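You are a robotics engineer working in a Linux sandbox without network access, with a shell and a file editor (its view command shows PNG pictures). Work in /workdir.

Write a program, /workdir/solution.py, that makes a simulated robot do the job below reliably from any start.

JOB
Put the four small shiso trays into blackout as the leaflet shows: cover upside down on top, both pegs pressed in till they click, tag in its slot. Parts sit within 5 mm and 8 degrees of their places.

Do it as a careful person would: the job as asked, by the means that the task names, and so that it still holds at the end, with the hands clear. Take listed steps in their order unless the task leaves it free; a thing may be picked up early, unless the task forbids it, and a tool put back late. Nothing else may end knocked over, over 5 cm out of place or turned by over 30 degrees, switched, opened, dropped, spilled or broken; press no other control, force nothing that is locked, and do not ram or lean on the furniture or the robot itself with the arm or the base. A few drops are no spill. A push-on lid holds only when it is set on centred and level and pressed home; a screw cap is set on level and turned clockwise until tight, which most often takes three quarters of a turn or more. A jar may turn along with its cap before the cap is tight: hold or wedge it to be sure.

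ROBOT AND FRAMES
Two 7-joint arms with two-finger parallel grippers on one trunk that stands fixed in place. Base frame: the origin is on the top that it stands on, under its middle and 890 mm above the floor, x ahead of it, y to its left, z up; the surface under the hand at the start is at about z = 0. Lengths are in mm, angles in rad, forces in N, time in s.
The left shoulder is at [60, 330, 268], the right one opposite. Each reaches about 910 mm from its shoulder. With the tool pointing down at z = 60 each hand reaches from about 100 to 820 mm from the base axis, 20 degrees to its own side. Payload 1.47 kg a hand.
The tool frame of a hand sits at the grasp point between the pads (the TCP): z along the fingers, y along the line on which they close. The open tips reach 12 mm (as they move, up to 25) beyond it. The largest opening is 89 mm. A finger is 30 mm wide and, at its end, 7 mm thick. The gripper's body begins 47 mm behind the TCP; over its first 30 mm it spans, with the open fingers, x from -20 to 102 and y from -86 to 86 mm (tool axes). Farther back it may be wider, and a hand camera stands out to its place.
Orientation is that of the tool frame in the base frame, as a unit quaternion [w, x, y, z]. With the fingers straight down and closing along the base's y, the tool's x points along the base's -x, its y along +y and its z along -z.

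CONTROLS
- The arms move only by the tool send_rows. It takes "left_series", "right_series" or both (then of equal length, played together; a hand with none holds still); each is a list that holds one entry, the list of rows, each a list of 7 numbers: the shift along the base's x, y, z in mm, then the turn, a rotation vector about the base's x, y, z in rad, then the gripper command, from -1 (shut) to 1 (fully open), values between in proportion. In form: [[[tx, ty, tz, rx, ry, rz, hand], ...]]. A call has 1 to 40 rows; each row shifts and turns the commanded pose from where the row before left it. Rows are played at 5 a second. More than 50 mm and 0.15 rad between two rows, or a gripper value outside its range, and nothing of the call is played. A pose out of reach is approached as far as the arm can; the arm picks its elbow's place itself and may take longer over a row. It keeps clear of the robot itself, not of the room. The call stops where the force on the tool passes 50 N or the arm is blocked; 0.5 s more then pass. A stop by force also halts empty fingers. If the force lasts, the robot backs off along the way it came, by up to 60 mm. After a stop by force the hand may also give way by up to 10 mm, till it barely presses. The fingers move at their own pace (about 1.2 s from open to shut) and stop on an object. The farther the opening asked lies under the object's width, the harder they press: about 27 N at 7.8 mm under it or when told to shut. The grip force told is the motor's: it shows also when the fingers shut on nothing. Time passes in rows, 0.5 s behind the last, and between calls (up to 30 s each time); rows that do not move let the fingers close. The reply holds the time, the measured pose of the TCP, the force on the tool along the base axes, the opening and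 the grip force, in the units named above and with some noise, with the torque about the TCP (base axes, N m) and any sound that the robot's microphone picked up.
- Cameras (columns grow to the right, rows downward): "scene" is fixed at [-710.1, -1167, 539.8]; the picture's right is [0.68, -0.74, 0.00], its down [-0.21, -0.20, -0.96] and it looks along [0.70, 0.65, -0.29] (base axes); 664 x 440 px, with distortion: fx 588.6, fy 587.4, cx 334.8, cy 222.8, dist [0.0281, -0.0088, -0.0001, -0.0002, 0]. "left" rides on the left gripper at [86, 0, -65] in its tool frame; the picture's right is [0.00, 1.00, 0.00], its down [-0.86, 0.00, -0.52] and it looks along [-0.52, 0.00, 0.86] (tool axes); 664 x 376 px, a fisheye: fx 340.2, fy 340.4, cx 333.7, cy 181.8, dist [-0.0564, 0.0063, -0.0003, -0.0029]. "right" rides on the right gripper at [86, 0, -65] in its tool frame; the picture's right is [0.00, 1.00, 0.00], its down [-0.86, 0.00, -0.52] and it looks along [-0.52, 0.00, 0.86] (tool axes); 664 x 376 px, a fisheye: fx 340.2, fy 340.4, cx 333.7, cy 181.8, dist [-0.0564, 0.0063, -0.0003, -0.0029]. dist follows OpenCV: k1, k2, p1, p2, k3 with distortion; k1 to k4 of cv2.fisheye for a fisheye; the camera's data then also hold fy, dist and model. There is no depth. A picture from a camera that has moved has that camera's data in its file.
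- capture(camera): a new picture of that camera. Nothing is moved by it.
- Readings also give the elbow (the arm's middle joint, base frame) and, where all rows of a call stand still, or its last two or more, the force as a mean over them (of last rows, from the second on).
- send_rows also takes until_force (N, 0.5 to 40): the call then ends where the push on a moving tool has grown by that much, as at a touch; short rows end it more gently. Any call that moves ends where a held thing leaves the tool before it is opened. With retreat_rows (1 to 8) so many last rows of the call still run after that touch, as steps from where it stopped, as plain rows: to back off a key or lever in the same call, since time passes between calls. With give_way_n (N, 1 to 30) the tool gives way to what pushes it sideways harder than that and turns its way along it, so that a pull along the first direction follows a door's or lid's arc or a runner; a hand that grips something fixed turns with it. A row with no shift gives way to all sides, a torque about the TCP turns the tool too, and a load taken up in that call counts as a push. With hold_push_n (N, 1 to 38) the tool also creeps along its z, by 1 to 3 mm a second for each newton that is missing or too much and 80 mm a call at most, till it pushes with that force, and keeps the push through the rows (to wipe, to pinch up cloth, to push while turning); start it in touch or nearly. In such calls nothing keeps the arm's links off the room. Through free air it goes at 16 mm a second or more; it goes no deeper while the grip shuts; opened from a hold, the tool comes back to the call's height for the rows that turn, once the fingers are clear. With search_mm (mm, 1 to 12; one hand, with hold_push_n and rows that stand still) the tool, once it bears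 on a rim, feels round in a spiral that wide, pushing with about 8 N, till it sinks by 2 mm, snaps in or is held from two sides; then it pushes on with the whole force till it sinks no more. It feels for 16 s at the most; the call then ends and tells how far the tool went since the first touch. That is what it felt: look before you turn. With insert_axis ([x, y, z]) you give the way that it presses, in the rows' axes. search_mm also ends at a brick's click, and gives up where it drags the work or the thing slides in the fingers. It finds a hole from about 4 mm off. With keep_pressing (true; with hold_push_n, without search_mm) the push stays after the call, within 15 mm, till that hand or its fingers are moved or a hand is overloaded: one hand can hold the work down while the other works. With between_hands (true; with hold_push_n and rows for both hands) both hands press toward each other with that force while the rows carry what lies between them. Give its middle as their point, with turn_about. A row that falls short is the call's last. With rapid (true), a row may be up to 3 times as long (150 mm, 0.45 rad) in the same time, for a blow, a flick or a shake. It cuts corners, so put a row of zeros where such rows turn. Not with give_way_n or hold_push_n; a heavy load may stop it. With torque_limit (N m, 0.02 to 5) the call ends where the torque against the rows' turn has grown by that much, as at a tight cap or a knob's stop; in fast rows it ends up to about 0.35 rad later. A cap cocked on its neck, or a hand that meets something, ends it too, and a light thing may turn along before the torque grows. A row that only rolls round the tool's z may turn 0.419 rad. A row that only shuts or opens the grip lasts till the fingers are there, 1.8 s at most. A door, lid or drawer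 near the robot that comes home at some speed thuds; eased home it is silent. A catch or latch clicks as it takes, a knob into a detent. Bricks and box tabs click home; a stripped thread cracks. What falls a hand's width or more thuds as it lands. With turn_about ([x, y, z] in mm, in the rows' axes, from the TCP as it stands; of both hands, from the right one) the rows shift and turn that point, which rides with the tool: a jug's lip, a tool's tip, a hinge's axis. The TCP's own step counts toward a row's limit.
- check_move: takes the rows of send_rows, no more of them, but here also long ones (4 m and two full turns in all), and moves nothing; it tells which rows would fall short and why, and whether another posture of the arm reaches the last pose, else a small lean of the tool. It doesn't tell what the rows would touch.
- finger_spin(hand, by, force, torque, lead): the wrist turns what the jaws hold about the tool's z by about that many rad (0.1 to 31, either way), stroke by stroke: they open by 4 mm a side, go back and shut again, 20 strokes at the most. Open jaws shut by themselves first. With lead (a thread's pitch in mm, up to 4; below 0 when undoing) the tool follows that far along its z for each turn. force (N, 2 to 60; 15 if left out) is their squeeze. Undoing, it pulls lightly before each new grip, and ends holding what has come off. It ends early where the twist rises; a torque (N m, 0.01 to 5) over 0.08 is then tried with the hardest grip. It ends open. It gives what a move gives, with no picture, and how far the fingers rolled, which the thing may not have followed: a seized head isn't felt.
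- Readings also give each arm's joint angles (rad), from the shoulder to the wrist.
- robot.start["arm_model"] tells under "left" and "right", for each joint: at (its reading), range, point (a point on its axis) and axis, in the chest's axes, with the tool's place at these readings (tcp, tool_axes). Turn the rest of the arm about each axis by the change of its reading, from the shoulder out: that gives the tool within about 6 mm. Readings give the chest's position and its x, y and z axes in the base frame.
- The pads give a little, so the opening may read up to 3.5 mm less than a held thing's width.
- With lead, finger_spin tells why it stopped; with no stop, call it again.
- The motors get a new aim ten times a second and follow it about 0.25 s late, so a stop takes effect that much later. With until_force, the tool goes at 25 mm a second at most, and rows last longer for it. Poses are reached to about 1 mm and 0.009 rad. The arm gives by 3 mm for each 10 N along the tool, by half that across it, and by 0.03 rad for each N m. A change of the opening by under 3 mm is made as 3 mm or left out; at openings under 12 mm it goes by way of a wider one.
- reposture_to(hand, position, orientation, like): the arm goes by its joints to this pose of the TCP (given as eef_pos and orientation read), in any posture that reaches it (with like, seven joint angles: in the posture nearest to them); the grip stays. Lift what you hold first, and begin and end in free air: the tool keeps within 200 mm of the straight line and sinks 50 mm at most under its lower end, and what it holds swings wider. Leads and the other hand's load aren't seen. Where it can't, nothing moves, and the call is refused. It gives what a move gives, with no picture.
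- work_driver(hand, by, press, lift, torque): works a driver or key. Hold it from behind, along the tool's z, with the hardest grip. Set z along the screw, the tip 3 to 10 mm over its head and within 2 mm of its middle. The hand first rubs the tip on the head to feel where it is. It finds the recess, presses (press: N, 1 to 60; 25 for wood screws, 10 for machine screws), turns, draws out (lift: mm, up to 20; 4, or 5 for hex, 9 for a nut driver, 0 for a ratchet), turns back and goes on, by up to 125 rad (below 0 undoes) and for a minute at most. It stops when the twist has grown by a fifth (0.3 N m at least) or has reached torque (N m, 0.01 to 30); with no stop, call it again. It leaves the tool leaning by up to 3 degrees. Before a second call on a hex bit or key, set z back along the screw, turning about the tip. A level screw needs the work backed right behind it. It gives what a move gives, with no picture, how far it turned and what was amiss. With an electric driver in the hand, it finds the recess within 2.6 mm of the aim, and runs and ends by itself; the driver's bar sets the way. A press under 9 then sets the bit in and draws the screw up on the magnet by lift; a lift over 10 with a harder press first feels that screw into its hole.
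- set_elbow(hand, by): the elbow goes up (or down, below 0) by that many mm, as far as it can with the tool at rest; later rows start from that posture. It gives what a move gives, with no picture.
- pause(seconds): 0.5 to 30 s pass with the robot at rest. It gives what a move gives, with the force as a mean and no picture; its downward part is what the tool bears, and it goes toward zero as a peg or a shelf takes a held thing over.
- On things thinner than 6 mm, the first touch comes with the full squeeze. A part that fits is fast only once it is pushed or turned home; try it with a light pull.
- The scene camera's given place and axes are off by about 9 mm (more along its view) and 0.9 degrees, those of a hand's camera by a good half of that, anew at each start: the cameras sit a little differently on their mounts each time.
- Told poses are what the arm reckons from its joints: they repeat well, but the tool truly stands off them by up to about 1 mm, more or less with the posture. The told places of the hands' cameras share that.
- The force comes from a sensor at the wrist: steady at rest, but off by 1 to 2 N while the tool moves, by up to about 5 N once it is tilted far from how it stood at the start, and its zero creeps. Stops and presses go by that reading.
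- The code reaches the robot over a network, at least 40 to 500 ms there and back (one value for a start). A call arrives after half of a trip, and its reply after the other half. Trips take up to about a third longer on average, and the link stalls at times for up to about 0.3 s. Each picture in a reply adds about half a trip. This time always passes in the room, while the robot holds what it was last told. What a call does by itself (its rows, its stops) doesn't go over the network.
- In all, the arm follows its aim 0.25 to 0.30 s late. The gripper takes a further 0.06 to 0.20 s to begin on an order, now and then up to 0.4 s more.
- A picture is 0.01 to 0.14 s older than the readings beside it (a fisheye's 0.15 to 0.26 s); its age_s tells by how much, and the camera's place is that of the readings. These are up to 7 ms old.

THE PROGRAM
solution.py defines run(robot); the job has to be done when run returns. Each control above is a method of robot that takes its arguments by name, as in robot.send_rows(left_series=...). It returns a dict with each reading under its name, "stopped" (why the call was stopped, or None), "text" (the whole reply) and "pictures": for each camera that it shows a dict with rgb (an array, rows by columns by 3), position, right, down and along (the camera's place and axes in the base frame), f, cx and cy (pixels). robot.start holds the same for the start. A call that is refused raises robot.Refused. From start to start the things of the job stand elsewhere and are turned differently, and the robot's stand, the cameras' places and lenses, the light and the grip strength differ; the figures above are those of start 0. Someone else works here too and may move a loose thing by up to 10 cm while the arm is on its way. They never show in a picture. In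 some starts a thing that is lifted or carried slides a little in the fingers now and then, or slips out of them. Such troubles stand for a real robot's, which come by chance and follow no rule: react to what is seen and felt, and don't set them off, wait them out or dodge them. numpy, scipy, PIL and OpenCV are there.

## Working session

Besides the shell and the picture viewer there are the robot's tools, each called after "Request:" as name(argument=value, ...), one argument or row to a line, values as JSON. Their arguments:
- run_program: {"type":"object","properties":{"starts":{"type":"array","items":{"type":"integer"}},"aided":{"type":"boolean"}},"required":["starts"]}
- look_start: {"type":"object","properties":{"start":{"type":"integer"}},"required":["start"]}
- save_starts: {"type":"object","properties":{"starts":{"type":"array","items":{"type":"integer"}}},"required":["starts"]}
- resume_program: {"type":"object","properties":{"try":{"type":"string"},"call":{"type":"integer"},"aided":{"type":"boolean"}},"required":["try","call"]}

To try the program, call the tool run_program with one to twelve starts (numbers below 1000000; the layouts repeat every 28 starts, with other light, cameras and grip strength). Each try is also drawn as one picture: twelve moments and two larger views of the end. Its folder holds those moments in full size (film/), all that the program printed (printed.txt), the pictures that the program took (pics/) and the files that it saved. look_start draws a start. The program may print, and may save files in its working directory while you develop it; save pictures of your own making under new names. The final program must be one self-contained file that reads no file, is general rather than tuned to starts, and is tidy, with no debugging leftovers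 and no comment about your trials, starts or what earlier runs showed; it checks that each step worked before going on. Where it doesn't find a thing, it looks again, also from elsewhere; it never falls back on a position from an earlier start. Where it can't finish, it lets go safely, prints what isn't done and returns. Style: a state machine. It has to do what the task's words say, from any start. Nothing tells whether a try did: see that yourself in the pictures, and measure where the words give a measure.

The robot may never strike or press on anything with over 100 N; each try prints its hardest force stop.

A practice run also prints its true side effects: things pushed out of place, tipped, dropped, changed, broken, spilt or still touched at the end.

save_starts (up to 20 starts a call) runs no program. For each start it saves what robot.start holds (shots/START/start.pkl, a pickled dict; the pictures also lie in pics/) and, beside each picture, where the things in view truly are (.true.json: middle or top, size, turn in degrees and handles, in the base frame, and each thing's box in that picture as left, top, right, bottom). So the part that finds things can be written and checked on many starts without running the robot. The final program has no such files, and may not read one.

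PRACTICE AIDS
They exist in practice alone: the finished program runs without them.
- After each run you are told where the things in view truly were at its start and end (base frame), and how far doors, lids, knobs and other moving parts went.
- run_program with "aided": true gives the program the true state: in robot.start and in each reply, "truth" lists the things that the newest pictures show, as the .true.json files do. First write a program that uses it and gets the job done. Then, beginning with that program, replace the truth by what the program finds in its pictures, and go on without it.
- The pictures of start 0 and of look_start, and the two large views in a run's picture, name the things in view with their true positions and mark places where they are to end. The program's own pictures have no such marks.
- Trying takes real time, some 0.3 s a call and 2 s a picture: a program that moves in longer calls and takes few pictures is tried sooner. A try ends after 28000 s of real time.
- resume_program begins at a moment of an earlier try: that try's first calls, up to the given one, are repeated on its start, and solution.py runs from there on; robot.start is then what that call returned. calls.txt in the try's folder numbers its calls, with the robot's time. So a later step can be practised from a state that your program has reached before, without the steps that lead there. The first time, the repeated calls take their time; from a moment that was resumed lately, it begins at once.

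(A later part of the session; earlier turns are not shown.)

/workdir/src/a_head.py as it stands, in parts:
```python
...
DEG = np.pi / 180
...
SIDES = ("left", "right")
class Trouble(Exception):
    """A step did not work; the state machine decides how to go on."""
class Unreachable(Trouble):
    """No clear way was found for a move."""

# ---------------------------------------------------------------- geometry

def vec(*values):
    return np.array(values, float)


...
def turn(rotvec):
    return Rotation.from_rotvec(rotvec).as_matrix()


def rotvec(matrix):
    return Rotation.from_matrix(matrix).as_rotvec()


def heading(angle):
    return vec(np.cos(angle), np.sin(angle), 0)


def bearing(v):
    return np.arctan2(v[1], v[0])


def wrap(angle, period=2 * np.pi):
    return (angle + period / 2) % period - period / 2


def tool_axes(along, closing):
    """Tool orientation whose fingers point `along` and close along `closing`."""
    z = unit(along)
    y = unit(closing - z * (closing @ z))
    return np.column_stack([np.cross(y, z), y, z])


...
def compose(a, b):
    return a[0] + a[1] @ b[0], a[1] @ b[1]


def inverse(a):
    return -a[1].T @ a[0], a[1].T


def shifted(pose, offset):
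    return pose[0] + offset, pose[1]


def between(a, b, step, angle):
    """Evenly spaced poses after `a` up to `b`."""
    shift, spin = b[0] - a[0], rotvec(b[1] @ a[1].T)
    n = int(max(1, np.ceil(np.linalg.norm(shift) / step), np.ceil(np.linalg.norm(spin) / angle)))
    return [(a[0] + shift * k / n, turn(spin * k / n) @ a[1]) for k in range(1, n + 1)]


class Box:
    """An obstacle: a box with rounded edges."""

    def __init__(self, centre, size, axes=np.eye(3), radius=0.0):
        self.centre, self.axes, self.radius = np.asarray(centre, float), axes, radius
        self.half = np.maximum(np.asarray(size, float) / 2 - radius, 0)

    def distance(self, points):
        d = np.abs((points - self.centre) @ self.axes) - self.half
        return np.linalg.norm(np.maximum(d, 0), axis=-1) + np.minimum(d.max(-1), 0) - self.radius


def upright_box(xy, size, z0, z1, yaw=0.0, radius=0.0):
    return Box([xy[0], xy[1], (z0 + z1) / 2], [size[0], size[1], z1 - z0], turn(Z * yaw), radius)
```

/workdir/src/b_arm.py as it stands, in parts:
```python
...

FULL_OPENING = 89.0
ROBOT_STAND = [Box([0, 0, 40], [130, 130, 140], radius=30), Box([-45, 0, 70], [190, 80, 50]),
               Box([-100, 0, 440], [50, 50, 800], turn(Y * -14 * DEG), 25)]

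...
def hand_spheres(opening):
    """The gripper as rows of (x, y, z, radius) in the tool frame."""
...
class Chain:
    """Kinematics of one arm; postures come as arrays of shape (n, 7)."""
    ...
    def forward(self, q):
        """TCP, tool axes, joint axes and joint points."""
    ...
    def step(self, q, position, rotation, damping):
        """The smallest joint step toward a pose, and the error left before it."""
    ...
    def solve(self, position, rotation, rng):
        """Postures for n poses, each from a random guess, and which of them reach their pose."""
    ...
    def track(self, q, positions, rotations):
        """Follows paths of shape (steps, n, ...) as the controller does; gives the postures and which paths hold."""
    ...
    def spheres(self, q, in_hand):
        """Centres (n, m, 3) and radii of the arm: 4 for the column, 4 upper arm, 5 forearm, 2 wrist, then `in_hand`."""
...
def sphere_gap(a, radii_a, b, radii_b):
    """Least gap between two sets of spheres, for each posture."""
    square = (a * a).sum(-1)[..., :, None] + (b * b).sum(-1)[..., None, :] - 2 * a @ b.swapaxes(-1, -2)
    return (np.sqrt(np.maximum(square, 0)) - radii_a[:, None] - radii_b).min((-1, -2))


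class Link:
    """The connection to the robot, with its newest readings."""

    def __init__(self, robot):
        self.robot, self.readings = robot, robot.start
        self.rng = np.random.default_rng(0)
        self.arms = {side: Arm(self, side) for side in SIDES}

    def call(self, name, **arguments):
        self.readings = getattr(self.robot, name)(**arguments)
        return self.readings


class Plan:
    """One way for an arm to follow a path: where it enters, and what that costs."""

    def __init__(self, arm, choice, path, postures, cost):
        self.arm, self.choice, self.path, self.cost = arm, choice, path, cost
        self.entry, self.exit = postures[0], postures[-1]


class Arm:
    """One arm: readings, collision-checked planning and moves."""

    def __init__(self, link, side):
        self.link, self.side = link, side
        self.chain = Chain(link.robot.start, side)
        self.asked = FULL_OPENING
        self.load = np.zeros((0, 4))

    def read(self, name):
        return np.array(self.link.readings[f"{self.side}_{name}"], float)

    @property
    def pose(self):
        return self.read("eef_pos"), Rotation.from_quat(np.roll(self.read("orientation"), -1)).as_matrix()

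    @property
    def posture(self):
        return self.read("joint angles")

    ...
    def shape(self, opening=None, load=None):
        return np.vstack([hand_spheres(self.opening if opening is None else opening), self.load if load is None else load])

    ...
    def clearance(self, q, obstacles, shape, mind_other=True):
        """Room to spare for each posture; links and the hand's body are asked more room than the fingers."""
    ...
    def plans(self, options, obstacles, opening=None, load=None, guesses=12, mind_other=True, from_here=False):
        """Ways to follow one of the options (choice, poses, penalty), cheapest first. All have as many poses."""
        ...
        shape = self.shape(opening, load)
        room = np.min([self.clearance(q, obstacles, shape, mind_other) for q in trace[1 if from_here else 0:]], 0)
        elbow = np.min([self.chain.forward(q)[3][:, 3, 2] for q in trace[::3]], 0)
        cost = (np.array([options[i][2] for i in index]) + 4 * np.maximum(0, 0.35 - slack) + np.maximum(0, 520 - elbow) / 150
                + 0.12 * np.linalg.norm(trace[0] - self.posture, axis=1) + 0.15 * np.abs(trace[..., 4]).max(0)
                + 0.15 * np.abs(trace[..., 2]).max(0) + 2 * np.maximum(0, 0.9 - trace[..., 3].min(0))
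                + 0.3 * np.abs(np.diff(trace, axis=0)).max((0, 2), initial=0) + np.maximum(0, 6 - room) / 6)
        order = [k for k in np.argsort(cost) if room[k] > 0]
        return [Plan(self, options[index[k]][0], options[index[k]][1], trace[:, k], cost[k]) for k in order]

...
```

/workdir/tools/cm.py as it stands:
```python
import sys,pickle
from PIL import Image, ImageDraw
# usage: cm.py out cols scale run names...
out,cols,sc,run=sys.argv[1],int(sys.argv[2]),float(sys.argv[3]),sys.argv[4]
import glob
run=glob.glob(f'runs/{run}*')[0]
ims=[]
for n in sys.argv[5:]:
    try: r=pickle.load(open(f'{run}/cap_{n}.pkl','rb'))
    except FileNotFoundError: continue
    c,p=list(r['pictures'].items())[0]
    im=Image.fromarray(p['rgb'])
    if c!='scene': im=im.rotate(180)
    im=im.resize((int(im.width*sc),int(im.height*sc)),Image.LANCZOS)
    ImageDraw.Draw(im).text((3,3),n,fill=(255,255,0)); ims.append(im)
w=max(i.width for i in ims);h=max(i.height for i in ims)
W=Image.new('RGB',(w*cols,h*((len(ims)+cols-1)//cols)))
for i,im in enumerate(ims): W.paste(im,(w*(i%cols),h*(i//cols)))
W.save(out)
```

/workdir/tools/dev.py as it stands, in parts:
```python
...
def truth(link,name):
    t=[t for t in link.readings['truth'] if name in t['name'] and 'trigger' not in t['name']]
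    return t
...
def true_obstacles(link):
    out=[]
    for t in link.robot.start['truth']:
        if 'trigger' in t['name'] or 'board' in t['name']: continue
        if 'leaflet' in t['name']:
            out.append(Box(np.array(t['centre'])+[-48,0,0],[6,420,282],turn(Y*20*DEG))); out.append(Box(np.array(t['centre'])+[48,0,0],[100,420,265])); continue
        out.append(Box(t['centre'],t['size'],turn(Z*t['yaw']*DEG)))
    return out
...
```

```bash
cd /workdir && grep -h -i "grip\|lift\|TRUE" runs/008_start3/printed.txt runs/009_start3/printed.txt | cut -c1-170 | head -60
cat > tools/off.py <<'E'
"""offline helpers: library + mock robot"""
import glob,pickle,json
src=''.join(open(f).read() for f in sorted(glob.glob('/workdir/src/[a-y]_*.py')))
exec(src+open('/workdir/tools/dev.py').read())
np.set_printoptions(suppress=True,precision=2,linewidth=200)
class Mock:
    class Refused(Exception): pass
    def __init__(s,k):
        s.start=pickle.load(open(f'/workdir/shots/{k}/start.pkl','rb'))
        T={}
        for f in glob.glob(f'/workdir/shots/{k}/pics/*.true.json'):
            j=json.load(open(f))
            for t in (j if isinstance(j,list) else j['things']): T[(t['name'],tuple(t['centre']))]=t
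        s.start['truth']=list(T.values())
E
cat tools/summ.py; cat > /tmp/t1.py <<'E'
exec(open('/workdir/tools/off.py').read())
for k in range(28):
    link=Link(Mock(k)); L,R=link.arms['left'],link.arms['right']
    g=truth(link,'watering')[0]; yaw=g['yaw']*DEG; e=heading(yaw); slot=heading(yaw-90*DEG)
    c=np.array(g['centre'])-slot*9; c[2]=48
    obs=[b for b,t in zip(true_obstacles(link),range(99)) if b.half[2]>60]
    best=[]
    for s in (1,-1):
        res={}
        for arm,o in ((L,e*s),(R,-e*s)):
            opts=[]
            for tilt in (-10,0,15,30,45):
                for flip in (1,-1):
                    along=-Z*np.cos(tilt*DEG)-o*np.sin(tilt*DEG)
                    P=(c+o*137-along*25,tool_axes(along,np.cross(Z,o)*flip))
                    opts.append(((tilt,flip),[shifted(P,Z*90),P],abs(tilt)/100))
            res[arm.side]=arm.plans(opts,obs,opening=40,mind_other=False)[:40]
        for a in res['left']:
            ca,ra=L.chain.spheres(np.array([a.entry,a.exit]),L.shape(40)); m=ra>9
            for b in res['right']:
                cb,rb=R.chain.spheres(np.array([b.entry,b.exit]),R.shape(40))
                gap=sphere_gap(ca[:,m],ra[m],cb[:,m],rb[m]).min()
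                best.append((a.cost+b.cost+max(0,60-gap)/20,round(gap),s,a.choice,b.choice,round(a.cost,2),round(b.cost,2)))
    best.sort(key=lambda b:b[0])
    print(k,g['yaw'],c,[ (round(float(b[0]),2),)+tuple(map(lambda v: float(v) if np.isscalar(v) else v,b[1:])) for b in best[:1]], 'maxgap',max([b[1] for b in best],default=None))
E
python3 /tmp/t1.py
```

```text
grip right 16.7 [277.8, -443.2, 58.9] None F [0.2, -0.6, 0.0] M [0.02, -0.11, -0.06] w 25.7 27.5 q [-0.47, -0.44, -0.02, 3.03, -0.0, 0.55, 1.11] []
lift10 right 19.5 [278.1, -443.3, 68.8] None F [-0.4, -0.1, -0.7] M [0.04, -0.13, -0.02] w 25.7 27.9 q [-0.47, -0.49, -0.01, 3.02, -0.01, 0.61, 1.12] []
   TRUE square cover tray [276.0, -579.0, 32.0] 89.0 3 [5.0, 59.0]
lift30 right 24.0 [278.7, -443.0, 89.1] None F [-0.6, -1.5, -1.2] M [0.16, -0.07, -0.11] w 25.7 28.0 q [-0.47, -0.57, -0.01, 2.99, -0.01, 0.72, 1.12] []
   TRUE square cover tray [276.0, -576.0, 40.0] 89.0 8 [-1.0, 80.0]
lift60 right 28.7 [278.4, -442.8, 118.9] None F [-0.1, -0.3, -1.6] M [0.26, -0.02, -0.01] w 25.7 27.8 q [-0.47, -0.67, -0.01, 2.95, -0.01, 0.86, 1.11] []
   TRUE square cover tray [277.0, -571.0, 55.0] 89.0 15 [-2.0, 112.0]
   TRUE square cover tray [277.0, -579.0, 28.0] 89.0 0 [8.0, 48.0]
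grip right 53.6 [391.7, -580.7, 41.6] None F [0.2, -0.4, 1.1] M [0.09, 0.52, 0.02] w 16.5 27.8 q [-0.67, 0.18, 0.02, 2.44, -0.02, 0.54, -2.18] []
   TRUE square cover tray [280.0, -579.0, 28.0] 89.0 0 [8.0, 48.0]
lift40 right 58.3 [391.7, -580.8, 81.0] None F [-0.3, -0.7, 1.5] M [0.09, 0.62, -0.03] w 12.7 28.0 q [-0.67, 0.08, 0.03, 2.42, -0.0, 0.65, -2.2] []
   TRUE square cover tray [282.0, -580.0, 47.0] 89.0 11 [5.0, 89.0]
lift120 right 63.5 [392.5, -581.6, 159.5] None F [-0.1, -0.7, -2.1] M [0.12, -0.17, -0.01] w 10.8 28.6 q [-0.67, -0.1, 0.02, 2.36, 0.02, 0.86, -2.22] []
   TRUE square cover tray [288.0, -581.0, 109.0] 90.0 19 [51.0, 168.0]
grip right 85.7 [390.8, -581.4, 41.6] None F [-0.4, 0.0, 1.3] M [-0.03, 0.5, -0.03] w 11.1 27.5 q [-0.32, 0.31, -0.27, 2.22, -0.09, 0.86, -2.07] []
   TRUE square cover tray [276.0, -580.0, 28.0] 89.0 0 [8.0, 48.0]
lift40 right 90.4 [392.3, -581.2, 80.1] None F [-0.1, -0.1, -1.8] M [0.01, -0.06, -0.04] w 11.6 27.6 q [-0.32, 0.21, -0.27, 2.23, -0.1, 0.92, -2.08] []
   TRUE square cover tray [280.0, -580.0, 45.0] 89.0 10 [5.0, 86.0]
lift120 right 95.7 [391.7, -580.6, 161.6] None F [0.1, -0.3, -2.1] M [0.03, -0.12, -0.02] w 13.5 27.9 q [-0.31, 0.07, -0.27, 2.14, -0.13, 1.16, -2.07] []
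   TRUE square cover tray [298.0, -579.0, 86.0] 89.0 31 [7.0, 166.0]
import json,glob,pickle
for s in range(28):
    th={}
    for f in glob.glob(f'shots/{s}/pics/*.true.json'):
        for t in json.load(open(f))['things']:
            th[(t['name'],tuple(t['centre']))]=t
    st=pickle.load(open(f'shots/{s}/start.pkl','rb'))
    print('---',s, st['left_eef_pos'],st['right_eef_pos'],st['pictures']['scene']['position'], st['chest position'])
    for k in sorted(th):
        t=th[k]
        if 'trigger' in k[0]: continue
        print('   ',t['name'],t['centre'],t.get('size'),t.get('yaw'),t.get('tilt'))
0 -90.0 [ 335. -191.   48.] [(1.07, 115.0, -1.0, (0, 1), (30, 1), 0.41, 0.66)] maxgap 313
1 -90.0 [ 340. -180.   48.] [(1.06, 115.0, -1.0, (0, 1), (30, 1), 0.39, 0.67)] maxgap 313
2 -91.0 [ 334.   -123.16   48.  ] [(1.21, 64.0, -1.0, (-10, -1), (-10, 1), 0.69, 0.52)] maxgap 313
3 -90.0 [ 340. -180.   48.] [(1.06, 115.0, -1.0, (0, 1), (30, 1), 0.39, 0.67)] maxgap 313
4 8.0 [316.75 -66.09  48.  ] [(0.59, 63.0, -1.0, (0, -1), (0, 1), 0.44, 0.15)] maxgap 223
5 86.0 [ 315.02 -209.37   48.  ] [(1.22, 151.0, 1.0, (0, 1), (45, 1), 0.33, 0.88)] maxgap 286
6 -165.0 [ 293.33 -110.69   48.  ] [(1.29, 69.0, 1.0, (0, 1), (15, 1), 0.46, 0.83)] maxgap 212
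7 -166.0 [263.18  56.27  48.  ] [(0.62, 110.0, -1.0, (0, -1), (0, -1), 0.35, 0.26)] maxgap 176
8 -90.0 [ 333. -214.   48.] [(1.12, 115.0, -1.0, (0, 1), (30, 1), 0.42, 0.7)] maxgap 296
9 -90.0 [ 340. -180.   48.] [(1.13, 115.0, -1.0, (0, 1), (30, 1), 0.4, 0.72)] maxgap 313
10 -90.0 [ 340. -180.   48.] [(1.08, 115.0, -1.0, (0, 1), (30, 1), 0.41, 0.66)] maxgap 313
11 -90.0 [ 340. -180.   48.] [(1.02, 115.0, -1.0, (0, 1), (30, 1), 0.38, 0.64)] maxgap 313
12 -175.0 [ 246.78 -128.97   48.  ] [(0.62, 66.0, 1.0, (0, -1), (0, 1), 0.33, 0.29)] maxgap 275
13 9.0 [ 290.59 -180.11   48.  ] [(1.83, 53.0, -1.0, (-10, 1), (15, 1), 0.71, 0.77)] maxgap 128
14 -90.0 [ 340. -130.   48.] [(1.19, 115.0, -1.0, (0, 1), (30, 1), 0.39, 0.8)] maxgap 313
15 -90.0 [ 335. -174.   48.] [(1.05, 115.0, -1.0, (0, 1), (30, 1), 0.4, 0.66)] maxgap 313
16 100.0 [ 298.14 -138.56   48.  ] [(1.07, 115.0, 1.0, (0, 1), (30, 1), 0.36, 0.71)] maxgap 313
17 1.0 [285.84 268.    48.  ] [] maxgap None
18 -176.0 [ 259.63 -129.98   48.  ] [(0.93, 64.0, 1.0, (0, 1), (0, -1), 0.49, 0.44)] maxgap 275
19 -90.0 [335. 222.  48.] [(0.91, 163.0, -1.0, (30, -1), (0, 1), 0.64, 0.28)] maxgap 291
20 -90.0 [340. -80.  48.] [(0.94, 80.0, -1.0, (15, 1), (0, 1), 0.58, 0.37)] maxgap 313
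21 -91.0 [ 329.   -176.16   48.  ] [(1.2, 115.0, -1.0, (0, 1), (30, 1), 0.41, 0.79)] maxgap 313
22 -90.0 [ 340. -180.   48.] [(1.13, 115.0, -1.0, (0, 1), (30, 1), 0.41, 0.72)] maxgap 313
23 -90.0 [335. -77.  48.] [(1.03, 77.0, -1.0, (-10, -1), (0, 1), 0.64, 0.4)] maxgap 313
24 -90.0 [ 340. -180.   48.] [(1.11, 115.0, -1.0, (0, 1), (30, 1), 0.39, 0.72)] maxgap 313
25 -90.0 [340. 220.  48.] [(0.9, 131.0, -1.0, (15, -1), (0, 1), 0.63, 0.27)] maxgap 296
26 177.0 [ 272.53 -158.99   48.  ] [(0.62, 65.0, 1.0, (0, -1), (0, 1), 0.3, 0.32)] maxgap 243
27 -90.0 [ 340. -130.   48.] [(1.18, 115.0, -1.0, (0, 1), (30, 1), 0.41, 0.77)] maxgap 313
```

```bash
cd /workdir
python3 - <<'E'
import re
s=open('/workdir/src/b_arm.py').read()
s=s.replace('''    def __init__(self, arm, choice, path, postures, cost):
        self.arm, self.choice, self.path, self.cost = arm, choice, path, cost
        self.entry, self.exit = postures[0], postures[-1]
''','''    def __init__(self, arm, choice, path, postures, marks, cost):
        self.arm, self.choice, self.path, self.cost = arm, choice, path, cost
        self.postures, self.marks = postures, marks
        self.entry, self.exit = postures[0], postures[-1]

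    def carries(self, load, first, last, obstacles, mind_other=True):
        """Whether a load (spheres in the tool frame) stays clear between two poses of the path."""
        postures = self.postures[self.marks[first]:self.marks[last] + 1]
        return self.arm.clearance(postures, obstacles, self.arm.shape(20, load), mind_other).min() > 0
''')
s=s.replace('''        return [Plan(self, options[index[k]][0], options[index[k]][1], trace[:, k], cost[k]) for k in order]''','''        marks = np.r_[0, np.cumsum(counts[:-1])]
        return [Plan(self, *options[index[k]][:2], trace[:, k], marks, cost[k]) for k in order]''')
open('/workdir/src/b_arm.py','w').write(s)
E
cat > /tmp/t2.py <<'E'
exec(open('/workdir/tools/off.py').read())
def frame(p,yaw): return np.array(p,float),turn(Z*yaw)
def hook(o,s,flip,beta=45*DEG,d=20):
    t=np.cross(Z,o); along=-Z*np.cos(beta)-o*np.sin(beta)
    return o*115+t*s-Z*2+along*(d-25.2), tool_axes(along,o*flip)
def pinch(o,flip,tilt,beyond):
    along=Z*np.cos(tilt)-o*np.sin(tilt)
    return o*137.5+Z*beyond-along*25, tool_axes(along,np.cross(Z,o)*flip)
PTS=np.array([(x,y,-20,22) for x in np.linspace(-98,98,6) for y in np.linspace(-98,98,6)]+[(0,134,-3,13),(0,-134,-3,13)])
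def carried(sph,grasp):
    p,R=inverse(grasp); return np.c_[sph[:,:3]@R.T+p,sph[:,3]]
def leaning(spot,u,o,lean):
    hinge=spot-u*147; up=u*np.cos(lean)+Z*np.sin(lean); n=u*np.sin(lean)-Z*np.cos(lean)
    return hinge+up*147, np.column_stack([up,np.cross(n,up),n])@np.column_stack([o,np.cross(Z,o),Z]).T
for k in range(28):
    t0=time.process_time()
    link=Link(Mock(k)); L,R=link.arms['left'],link.arms['right']
    g=truth(link,'watering')[0]; G=frame(np.array(g['centre'])-heading((g['yaw']-90)*DEG)*9+Z*20,(g['yaw']-90)*DEG)
    c=truth(link,'cover')[0]; C=frame(np.array(c['centre'])+Z*20,(c['yaw']-90)*DEG)
    b=truth(link,'board')[0]
    obs=[x for x in true_obstacles(link) if x.half[2]>60 or max(x.half)<30]+[upright_box(G[0],(240,294),0,80,(g['yaw']-90)*DEG)]
    spots=[]
    for x in (330,360,390):
        for y in np.arange(-400,401,30):
            for d in (0,-25,25):
                u=heading((-90+d)*DEG); s=vec(x,y,8); F=leaning(s,u,Y,0); P=PTS[:,:3]@F[1].T+F[0]
                room=min((o.distance(P)-PTS[:,3]).min() for o in obs)
                if room>15 and abs(y-b['centre'][1])<400: spots.append((abs(y)/300+abs(d)/100+max(0,45-room)/30,s,u))
    spots.sort(key=lambda s:s[0])
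    found=None
    for n,(_,s,u) in enumerate(spots[:12]):
        opts=[]
        for o in (Y,-Y):
          H=leaning(s,u,o,62*DEG); V=shifted(leaning(s,u,o,95*DEG),Z*100)
          for off in (70,-70):
            for flip in (1,-1):
                gr=hook(o,off,flip); P=compose(C,gr); E=compose(H,gr)
                ow=C[1]@o
                for keep in (0,.5):
                  W=leaning(s,turn(Z*keep*wrap(bearing(-ow)-bearing(u)))@u,o,115*DEG); W=(vec(*(C[0][:2]*.6+.4*vec(330,V[0][1])),245),W[1])
                  opts.append(((o,gr),[shifted(P,-P[1][:,2]*60),P,shifted(P,Z*130),compose(W,gr),compose(V,gr),E,shifted(E,-E[1][:,2]*60)],0))
        pa=R.plans(opts,obs,opening=36,mind_other=False)
        pa=[p for p in pa[:60] if p.carries(carried(PTS,p.choice[1]),2,4,obs,False)]
        for p in pa[:5]:
            o=p.choice[0]; optb=[]
            for flip in (1,-1):
                gb=pinch(o,flip,0,5); path=[compose(leaning(s,u,o,a*DEG),gb) for a in (62,45,30,15,2)]
                optb.append((gb,[shifted(path[0],-path[0][1][:,2]*60)]+path+[shifted(path[-1],Z*90)],0))
            pb=L.plans(optb,obs,opening=44,mind_other=False)
            if pb: found=(n,s,u,round(p.cost,2),round(pb[0].cost,2),len(pa)); break
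        if found: break
    print(k,len(spots),found,round(time.process_time()-t0,1))
E
python3 /tmp/t2.py
```

```text
0 10 (2, array([390., 140.,   8.]), array([ 0.42, -0.91,  0.  ]), np.float64(3.17), np.float64(1.74), 2) 0.9
1 10 (1, array([390., 170.,   8.]), array([-0.42, -0.91,  0.  ]), np.float64(1.29), np.float64(0.45), 6) 0.7
2 13 (5, array([390., 200.,   8.]), array([-0.42, -0.91,  0.  ]), np.float64(3.83), np.float64(0.65), 1) 1.4
3 9 (1, array([390., 170.,   8.]), array([-0.42, -0.91,  0.  ]), np.float64(1.2), np.float64(0.45), 9) 0.6
4 22 None 2.7
5 14 (2, array([390., 170.,   8.]), array([-0.42, -0.91,  0.  ]), np.float64(1.19), np.float64(0.52), 5) 0.7
6 21 (3, array([390., 230.,   8.]), array([ 0.42, -0.91,  0.  ]), np.float64(3.27), np.float64(0.82), 6) 0.8
7 28 None 4.5
8 11 (2, array([390., 110.,   8.]), array([ 0., -1.,  0.]), np.float64(1.97), np.float64(0.47), 7) 0.8
9 11 (1, array([390., 170.,   8.]), array([-0.42, -0.91,  0.  ]), np.float64(1.95), np.float64(0.43), 2) 0.6
10 13 (1, array([390., 170.,   8.]), array([-0.42, -0.91,  0.  ]), np.float64(2.4), np.float64(0.45), 1) 0.6
11 10 (1, array([390., 170.,   8.]), array([-0.42, -0.91,  0.  ]), np.float64(1.46), np.float64(0.46), 6) 0.5
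12 19 (3, array([360., 200.,   8.]), array([ 0., -1.,  0.]), np.float64(1.53), np.float64(0.52), 2) 0.8
13 9 (2, array([390., 170.,   8.]), array([-0.42, -0.91,  0.  ]), np.float64(1.69), np.float64(0.53), 7) 1.0
14 10 (4, array([390., 200.,   8.]), array([-0.42, -0.91,  0.  ]), np.float64(1.79), np.float64(1.19), 6) 1.1
15 10 None 2.6
16 12 (1, array([390., 200.,   8.]), array([-0.42, -0.91,  0.  ]), np.float64(1.05), np.float64(0.73), 8) 0.7
17 42 (0, array([330., -70.,   8.]), array([ 0., -1.,  0.]), np.float64(1.01), np.float64(1.05), 17) 0.4
18 19 (3, array([390., 230.,   8.]), array([ 0.42, -0.91,  0.  ]), np.float64(3.14), np.float64(0.79), 6) 0.8
19 36 (0, array([ 330., -130.,    8.]), array([ 0., -1.,  0.]), np.float64(0.97), np.float64(1.39), 12) 0.4
20 15 None 2.8
21 11 (5, array([390., 200.,   8.]), array([-0.42, -0.91,  0.  ]), np.float64(1.68), np.float64(0.71), 8) 1.8
22 13 (1, array([390., 170.,   8.]), array([-0.42, -0.91,  0.  ]), np.float64(0.97), np.float64(0.48), 2) 0.5
23 16 None 2.2
24 14 (1, array([390., 170.,   8.]), array([-0.42, -0.91,  0.  ]), np.float64(1.43), np.float64(0.43), 7) 0.7
25 33 (0, array([ 330., -130.,    8.]), array([ 0., -1.,  0.]), np.float64(1.22), np.float64(1.39), 8) 0.4
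26 10 (0, array([360., 140.,   8.]), array([ 0., -1.,  0.]), np.float64(1.81), np.float64(3.39), 14) 0.5
27 8 (4, array([390., 200.,   8.]), array([-0.42, -0.91,  0.  ]), np.float64(1.23), np.float64(0.59), 2) 0.9
```

```bash
cd /workdir && python3 - <<'E'
import pickle
r=pickle.load(open('runs/010_start3/cap_a0.pkl','rb'))
print(r['truth']); print(r['state']['text'][:1500])
print({k:(v if k!='rgb' else v.shape) for k,v in r['pictures']['right'].items()})
E
ls runs/005_start0 runs/006_start0 runs/007_start3 runs/004_start0 runs/003_start4 | head -80; ls view
```

```text
[{'name': 'square watering tray', 'centre': [331.0, -180.0, 28.0], 'size': [294.0, 258.0, 40.0], 'yaw': -90.0, 'tilt': 0, 'foot_top_z': [8.0, 48.0]}, {'name': 'small shiso tray', 'centre': [285.0, 215.0, 40.0], 'size': [107.0, 107.0, 63.0], 'yaw': -76.0, 'tilt': 0, 'foot_top_z': [8.0, 71.0]}, {'name': 'small shiso tray', 'centre': [423.0, 55.0, 40.0], 'size': [107.0, 107.0, 63.0], 'yaw': 0.0, 'tilt': 0, 'foot_top_z': [8.0, 71.0]}, {'name': 'small shiso tray', 'centre': [285.0, 55.0, 40.0], 'size': [107.0, 107.0, 63.0], 'yaw': 91.0, 'tilt': 0, 'foot_top_z': [8.0, 71.0]}, {'name': 'small shiso tray', 'centre': [463.0, 320.0, 32.0], 'size': [107.0, 107.0, 63.0], 'yaw': -106.0, 'tilt': 0, 'foot_top_z': [0.0, 63.0]}, {'name': 'square cover tray', 'centre': [273.0, -580.0, 128.0], 'size': [294.0, 240.0, 40.0], 'yaw': 89.0, 'tilt': 1, 'foot_top_z': [106.0, 151.0]}, {'name': 'crop tag', 'centre': [187.0, 200.0, 37.0], 'size': [46.0, 3.0, 50.0], 'yaw': -90.0, 'tilt': 0, 'foot_top_z': [12.0, 62.0]}, {'name': 'rim peg', 'centre': [187.0, 115.0, 29.0], 'size': [18.0, 18.0, 36.0], 'yaw': -90.0, 'tilt': 0, 'foot_top_z': [11.0, 47.0]}, {'name': 'rim peg', 'centre': [187.0, 55.0, 29.0], 'size': [18.0, 18.0, 36.0], 'yaw':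 -90.0, 'tilt': 0, 'foot_top_z': [11.0, 47.0]}, {'name': 'misting bottle trigger', 'centre': [269.0, 358.0, 184.0], 'handles': [[275.0, 357.0, 179.0]], 'moves': 'turns', 'axis': [0.17, 0.98, 0.0], 'pivot': [265.0, 359.0, 203.0], 'now': -0.0, 'shut_open': [0.0, 20.0]}, {'name': 'misting bottle', 'centre': [239.0, 363.0, 114.0], 'size': [98.0, 72.0, 229.0], 'yaw': 170.0, 'tilt': 0, 'foot_top_z': [0.0, 229.0]}, {'name': 'tray work board', 'centre': [325.0, -200.0, 17.0], 'size': [920.0, 320.0, 34.0], 'yaw': -90.0, 'tilt': 0, 'foot_top_z': [0.0, 34.0]}, {'name': 'blackout leaflet', 'centre': [600.0, -198.0, 133.0], 'size': [420.0, 193.0, 265.0], 'yaw': -89.0, 'tilt': 0, 'foot_top_z': [0.0, 265.0]}]
t: 14.3
left_eef_pos: [341.0, 192.6, 337.2]
left_orientation: [0.0, 0.0, 1.0, 0.0]
left_wrist_force: [0.2, 0.1, 0.0]
left_mean force: [0.06, -0.01, 0.06]
left_moment: [-0.02, 0.02, -0.01]
left_gripper_width: 88.8
left_finger_force: 0.1
left_joint angles: [0.911, -0.606, -0.326, 2.238, -0.185, 1.485, -2.485]
left_elbow: [-3.9, 439.8, 537.0]
right_eef_pos: [395.1, -581.8, 149.8]
right_orientation: [-0.274, 0.658, 0.649, -0.266]
right_wrist_force: [0.4, -0.1, -1.8]
right_mean force: [0.13, -0.27, -2.3]
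right_moment: [-0.01, -0.1, -0.01]
right_gripper_width: 13.5
right_finger_force: 27.9
right_joint angles: [-0.089, 0.534, -0.454, 1.677, -0.152, 1.665, -2.086]
right_elbow: [246.9, -369.9, 496.1]
chest position: [0.1, -0.1, 267.9]
chest axes: [[1.0, 0.0, 0.0], [0.0, 1.0, 0.0], [0.0, 0.0, 1.0]]
{'position': array([ 441.6, -498. ,  194.4]), 'right': array([ 0.7063, -0.0077, -0.7079]), 'down': array([ 0.3519, -0.8638,  0.3605]), 'along': array([-0.6143, -0.5038, -0.6074]), 'f': 340.2, 'cx': 333.7, 'cy': 181.8, 'fy': 340.4, 'dist': array([-0.0564,  0.0063, -0.0003, -0.0029]), 'model': 'fisheye', 'age_s': 0.171, 'rgb': (376, 664, 3)}
runs/003_start4:
pics

runs/004_start0:
calls.txt
cap_1.pkl
cap_10.pkl
cap_11.pkl
cap_12.pkl
cap_13.pkl
cap_14.pkl
cap_2.pkl
cap_3.pkl
cap_4.pkl
cap_5.pkl
cap_6.pkl
cap_7.pkl
cap_8.pkl
cap_9.pkl
film
film.png
pics
printed.txt
solution.py

runs/005_start0:
calls.txt
cap_1.pkl
cap_10.pkl
cap_11.pkl
cap_12.pkl
cap_13.pkl
cap_14.pkl
cap_15.pkl
cap_16.pkl
cap_17.pkl
cap_18.pkl
cap_2.pkl
cap_3.pkl
cap_4.pkl
cap_5.pkl
cap_6.pkl
cap_7.pkl
cap_8.pkl
cap_9.pkl
film
film.png
pics
pose_1.pkl
pose_10.pkl
pose_11.pkl
pose_12.pkl
pose_13.pkl
pose_14.pkl
pose_15.pkl
pose_16.pkl
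pose_17.pkl
pose_18.pkl
pose_2.pkl
pose_3.pkl
pose_4.pkl
pose_5.pkl
pose_6.pkl
pose_7.pkl
pose_8.pkl
pose_9.pkl
printed.txt
solution.py

runs/006_start0:
calls.txt
cap_1.pkl
cap_10.pkl
cap_11.pkl
cap_12.pkl
cap_13.pkl
cap_2.pkl
cap_3.pkl
cap_4.pkl
cap_5.pkl
a.png
b.png
c.png
m.png
s0_left.png
s0_right.png
s0_scene.png
scenes0.png
scenes18.png
scenes27.png
scenes9.png
x_right0.npy
```

```bash
cd /workdir && python3 - <<'E'
s=open('src/b_arm.py').read()
head=s[:s.index('class Link:')]
new='''class Link:
    """The connection to the robot, with its newest readings."""

    def __init__(self, robot):
        self.robot, self.readings = robot, robot.start
        self.rng = np.random.default_rng(0)
        self.arms = {side: Arm(self, side) for side in SIDES}

    def call(self, name, **arguments):
        try:
            self.readings = getattr(self.robot, name)(**arguments)
        except self.robot.Refused as refusal:
            raise Unreachable(str(refusal)) from None
        return self.readings

    def send(self, rows, force=None):
        """Plays the rows of one hand or both ({side: rows}); tells whether a push of `force` ended them."""
        settings = {"until_force": force} if force else {}
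        for first in range(0, len(next(iter(rows.values()))), 40):
            series = {f"{side}_series": [some[first:first + 40]] for side, some in rows.items()}
            stopped = self.call("send_rows", **series, **settings)["stopped"]
            if stopped and "left the tool" in stopped:
                raise Slipped(stopped)
            if stopped and not force:
                raise Trouble(stopped)
            if stopped:
                return True
        return False

    def together(self, paths, step=25.0, angle=0.08, force=None):
        """Both hands follow their poses ({side: poses}) in step."""
        rows = {side: [] for side in SIDES}
        last = {side: self.arms[side].pose for side in SIDES}
        for targets in zip(*(paths[side] for side in SIDES)):
            count = max(pieces(last[side], target, step, angle) for side, target in zip(SIDES, targets))
            for side, target in zip(SIDES, targets):
                rows[side] += [self.arms[side].row(last[side], target, count)] * count
                last[side] = target
        if self.send({side: rows[side] + self.arms[side].still(0 if force else 2) for side in SIDES}, force):
            return True
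        for side in SIDES:
            self.arms[side].check_arrival(last[side])
        return False

    def grip_together(self, opening):
        for arm in self.arms.values():
            arm.asked = float(opening)
        self.send({side: arm.still(7) for side, arm in self.arms.items()})
        return np.array([self.arms[side].opening for side in SIDES])

    def rest(self, seconds=0.5):
        self.call("pause", seconds=seconds)


class Plan:
    """One way for an arm to follow a path: its postures on the way, and what that costs."""

    def __init__(self, arm, choice, path, postures, marks, cost):
        self.arm, self.choice, self.path, self.cost = arm, choice, path, cost
        self.postures, self.marks = postures, marks
        self.entry, self.exit = postures[0], postures[-1]

    def carries(self, load, first, last, obstacles, beside):
        """Whether a load (spheres in the tool frame) stays clear between two poses of the path."""
        postures = self.postures[self.marks[first]:self.marks[last] + 1]
        return self.arm.clearance(postures, obstacles, np.vstack([hand_spheres(20), load]), beside).min() > 0


class Arm:
    """One arm: readings, collision-checked planning and moves."""

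    def __init__(self, link, side):
        self.link, self.side = link, side
        self.outward = 1 if side == "left" else -1
        self.chain = Chain(link.robot.start, side)
        self.asked = FULL_OPENING
        self.load = NO_LOAD
        self.home = None

    def read(self, name):
        return np.array(self.link.readings[f"{self.side}_{name}"], float)

    @property
    def pose(self):
        return self.read("eef_pos"), Rotation.from_quat(np.roll(self.read("orientation"), -1)).as_matrix()

    @property
    def posture(self):
        return self.read("joint angles")

    @property
    def opening(self):
        return float(self.read("gripper_width"))

    @property
    def force(self):
        return self.read("wrist_force")

    @property
    def other(self):
        return self.link.arms[SIDES[1 - SIDES.index(self.side)]]

    def shape(self):
        return np.vstack([hand_spheres(self.opening), self.load])

    def body(self, posture=None, shape=None):
        """The larger spheres of the arm, as it stands or in another posture."""
        posture, shape = self.posture if posture is None else posture, self.shape() if shape is None else shape
        centres, radii = self.chain.spheres(posture[None], shape[shape[:, 3] > 9])
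        return centres[0], radii

    def parked(self):
        return self.body(self.home, hand_spheres(FULL_OPENING))

    def column(self):
        centres, radii = self.body()
        return centres[:4], radii[:4]

    def clearance(self, q, obstacles, shape, beside):
        """Room to spare for each posture, with the other arm's spheres `beside`; links are asked more room than fingers."""
        centres, radii = self.chain.spheres(q, shape)
        moving, padded = centres[:, 4:], radii[4:] + np.clip(radii[4:] - 10, 0, 30) * 0.4
        room = (moving[..., 2] - padded).min(1) + 1.0
        for box in obstacles + ROBOT_STAND:
            room = np.minimum(room, (box.distance(moving) - padded).min(1))
        coarse = np.flatnonzero(radii > 9)
        ends = coarse[coarse >= 13]
        room = np.minimum(room, sphere_gap(centres[:, ends], radii[ends], centres[:, :8], radii[:8]) + 4)
        room = np.minimum(room, sphere_gap(centres[:, 10:13], radii[10:13], centres[:, :4], radii[:4]) + 10)
        hand = coarse[coarse >= 15]
        room = np.minimum(room, sphere_gap(centres[:, hand], radii[hand], centres[:, 8:12], radii[8:12]) + 4)
        return np.minimum(room, sphere_gap(centres[:, coarse], radii[coarse], *beside) - 15)

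    def plans(self, options, obstacles, opening, beside=None, guesses=12, start=None):
        """Ways to follow one of the options (choice, poses, penalty), cheapest first.

        All options have as many poses. With `start`, they begin in that posture."""
        if not options:
            return []
        beside = self.other.parked() if beside is None else beside
        ways = [[np.array([o[1][k][j] for o in options]) for j in (0, 1)] for k in range(len(options[0][1]))]
        positions, rotations, marks = [ways[0][0]], [ways[0][1]], [0]
        for (p0, r0), (p1, r1) in zip(ways, ways[1:]):
            spin = rotvec(r1 @ r0.transpose(0, 2, 1))
            count = int(np.ceil(max(np.linalg.norm(p1 - p0, axis=1).max() / 45, np.linalg.norm(spin, axis=1).max() / 0.2, 1)))
            for f in np.arange(1, count + 1) / count:
                positions.append(p0 + (p1 - p0) * f)
                rotations.append(turn(spin * f) @ r0)
            marks.append(marks[-1] + count)
        positions, rotations = np.array(positions), np.array(rotations)
        reach = np.linalg.norm(positions - 247 * rotations[..., 2] - self.chain.base, axis=-1)
        index = np.flatnonzero((reach.max(0) < 730) & (reach.min(0) > 170))
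        if not len(index):
            return []
        if start is None:
            index = np.repeat(index, guesses)
            q, solved = self.chain.solve(positions[0, index], rotations[0, index], self.link.rng)
            index, q = index[solved], q[solved]
        else:
            q = np.tile(start, (len(index), 1))
        if not len(index):
            return []
        trace, good = self.chain.track(q, positions[1:, index], rotations[1:, index])
        ahead = trace if start is None else trace[1:]
        slack = self.chain.slack(ahead).min(0)
        good &= (slack > (0.07 if start is None else 0.02)) & (trace[..., 3].min(0) > 0.4)
        elbow = np.min([self.chain.forward(q)[3][:, 3, 2] for q in trace[::3]], 0)
        cost = (np.array([options[i][2] for i in index]) + 4 * np.maximum(0, 0.35 - slack) + np.maximum(0, 520 - elbow) / 150
                + 0.12 * np.linalg.norm(trace[0] - self.posture, axis=1) + 0.15 * np.abs(trace[..., 4]).max(0)
                + 0.15 * np.abs(trace[..., 2]).max(0) + 2 * np.maximum(0, 0.9 - trace[..., 3].min(0))
                + 0.3 * np.abs(np.diff(trace, axis=0)).max((0, 2), initial=0))
        keep, room, shape = np.flatnonzero(good), np.full(len(index), np.inf), hand_spheres(opening)
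        for k in sorted(range(len(ahead)), key=lambda k: positions[k - len(ahead), :, 2].mean()):
            if len(keep):
                room[keep] = np.minimum(room[keep], self.clearance(ahead[k, keep], obstacles, shape, beside))
                keep = keep[room[keep] > 0]
        cost += np.maximum(0, 6 - room) / 6
        return [Plan(self, *options[index[k]][:2], trace[:, k], marks, cost[k]) for k in keep[np.argsort(cost[keep])]]

    def route(self, here, goal, obstacles, shape, beside):
        """Postures that lead by straight joint moves to the goal, clear of the obstacles, or None."""
        least = min(12.0, *(self.clearance(np.array([here, goal]), obstacles, shape, beside) - 3))

        def free(a, b):
            steps = np.linspace(a, b, 3 + int(np.abs(b - a).max() / 0.05))[1:-1]
            return self.clearance(steps, obstacles, shape, beside).min() > least

        if free(here, goal):
            return [goal]
        rng = self.link.rng
        for spread in (0.3, 0.6, 1.0):
            vias = here + (goal - here) * rng.uniform(0.1, 0.9, (80, 1)) + rng.normal(0, spread, (80, 7))
            vias = np.clip(vias, self.chain.low + 0.15, self.chain.high - 0.15)
            vias = vias[(self.clearance(vias, obstacles, shape, beside) > 25) & (self.chain.forward(vias)[0][:, 2] < 700)]
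            length = np.linalg.norm(vias - here, axis=1) + np.linalg.norm(vias - goal, axis=1)
            for via in vias[np.argsort(length)[:25]]:
                if free(here, via) and free(via, goal):
                    return [via, goal]
        return None

    def reposture(self, goal, obstacles, stride=1.6):
        """Goes to a posture by the joints, in pieces short enough to keep to the checked route."""
        if np.abs(goal - self.posture).max() < 0.02:
            return
        stations = self.route(self.posture, goal, obstacles, self.shape(), self.other.body())
        if stations is None:
            raise Unreachable(f"no free route for the {self.side} arm")
        for station in stations:
            here = self.posture
            for q in np.linspace(here, station, 2 + int(np.abs(station - here).max() / stride))[1:]:
                position, rotation = self.chain.pose(q)
                orientation = np.roll(Rotation.from_matrix(rotation).as_quat(), 1)
                stopped = self.link.call("reposture_to", hand=self.side, position=position.tolist(),
                                         orientation=orientation.tolist(), like=q.tolist())["stopped"]
                if stopped:
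                    raise (Slipped if "left the tool" in stopped else Trouble)(stopped)

    def row(self, a, b, count=1):
        """The row that, played `count` times, leads from one pose to the other."""
        return [*((b[0] - a[0]) / count).tolist(), *(rotvec(b[1] @ a[1].T) / count).tolist(), self.asked / FULL_OPENING * 2 - 1]

    def rows(self, poses, step, angle):
        rows = []
        for a, b in zip([self.pose, *poses], poses):
            count = pieces(a, b, step, angle)
            rows += [self.row(a, b, count)] * count
        return rows

    def still(self, count):
        return [[0.0] * 6 + [self.asked / FULL_OPENING * 2 - 1]] * count

    def check_arrival(self, pose):
        miss = np.linalg.norm(self.pose[0] - pose[0]), np.linalg.norm(rotvec(self.pose[1] @ pose[1].T))
        if miss[0] > 8 or miss[1] > 0.08:
            raise Unreachable(f"the {self.side} hand fell short by {miss[0]:.0f} mm")
        return miss

    def move(self, *poses, step=40.0, angle=0.14, exact=False):
        """Follows the poses in straight lines and checks that the tool arrived."""
        self.link.send({self.side: self.rows(poses, step, angle) + self.still(2)})
        miss = self.check_arrival(poses[-1])
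        if exact and (miss[0] > 0.4 or miss[1] > 0.006):
            self.link.send({self.side: self.rows(poses[-1:], step, angle) + self.still(2)})

    def feel(self, target, force, step=3.0):
        """Moves toward a pose till the push has grown by `force`; tells whether it touched."""
        return self.link.send({self.side: self.rows([target], step, 0.05) + self.still(1)}, force)

    def grip(self, opening):
        self.asked = float(np.clip(opening, 0, FULL_OPENING))
        self.link.send({self.side: self.still(3)})
        return self.opening
'''
head=head.replace("FULL_OPENING = 89.0\n","FULL_OPENING = 89.0\nNO_LOAD = np.zeros((0, 4))\n")
open('src/b_arm.py','w').write(head+new)
s=open('src/a_head.py').read()
s=s.replace('''

# ---------------------------------------------------------------- geometry''','''

class Slipped(Trouble):
    """A held thing left the fingers."""


# ---------------------------------------------------------------- geometry''')
a=s.index('def between'); b=s.index('class Box')
s=s[:a]+'''def backed(pose, distance):
    """A tool pose drawn back along the fingers."""
    return pose[0] - pose[1][:, 2] * distance, pose[1]


def at_height(pose, z):
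    return vec(pose[0][0], pose[0][1], z), pose[1]


def level(position, yaw):
    return np.array(position, float), turn(Z * yaw)


def yaw_of(pose):
    return bearing(pose[1][:, 0])


def pieces(a, b, step, angle):
    """How many even steps lead from one pose to the other."""
    return int(np.ceil(max(1, np.linalg.norm(b[0] - a[0]) / step, np.linalg.norm(rotvec(b[1] @ a[1].T)) / angle)))


'''+s[b:]
open('src/a_head.py','w').write(s)
E
python3 tools/cm.py view/m.png 3 0.66 006 1 2 3 4 5 6 7 8 9 10 11 12 13
```

```text
(no output)
```

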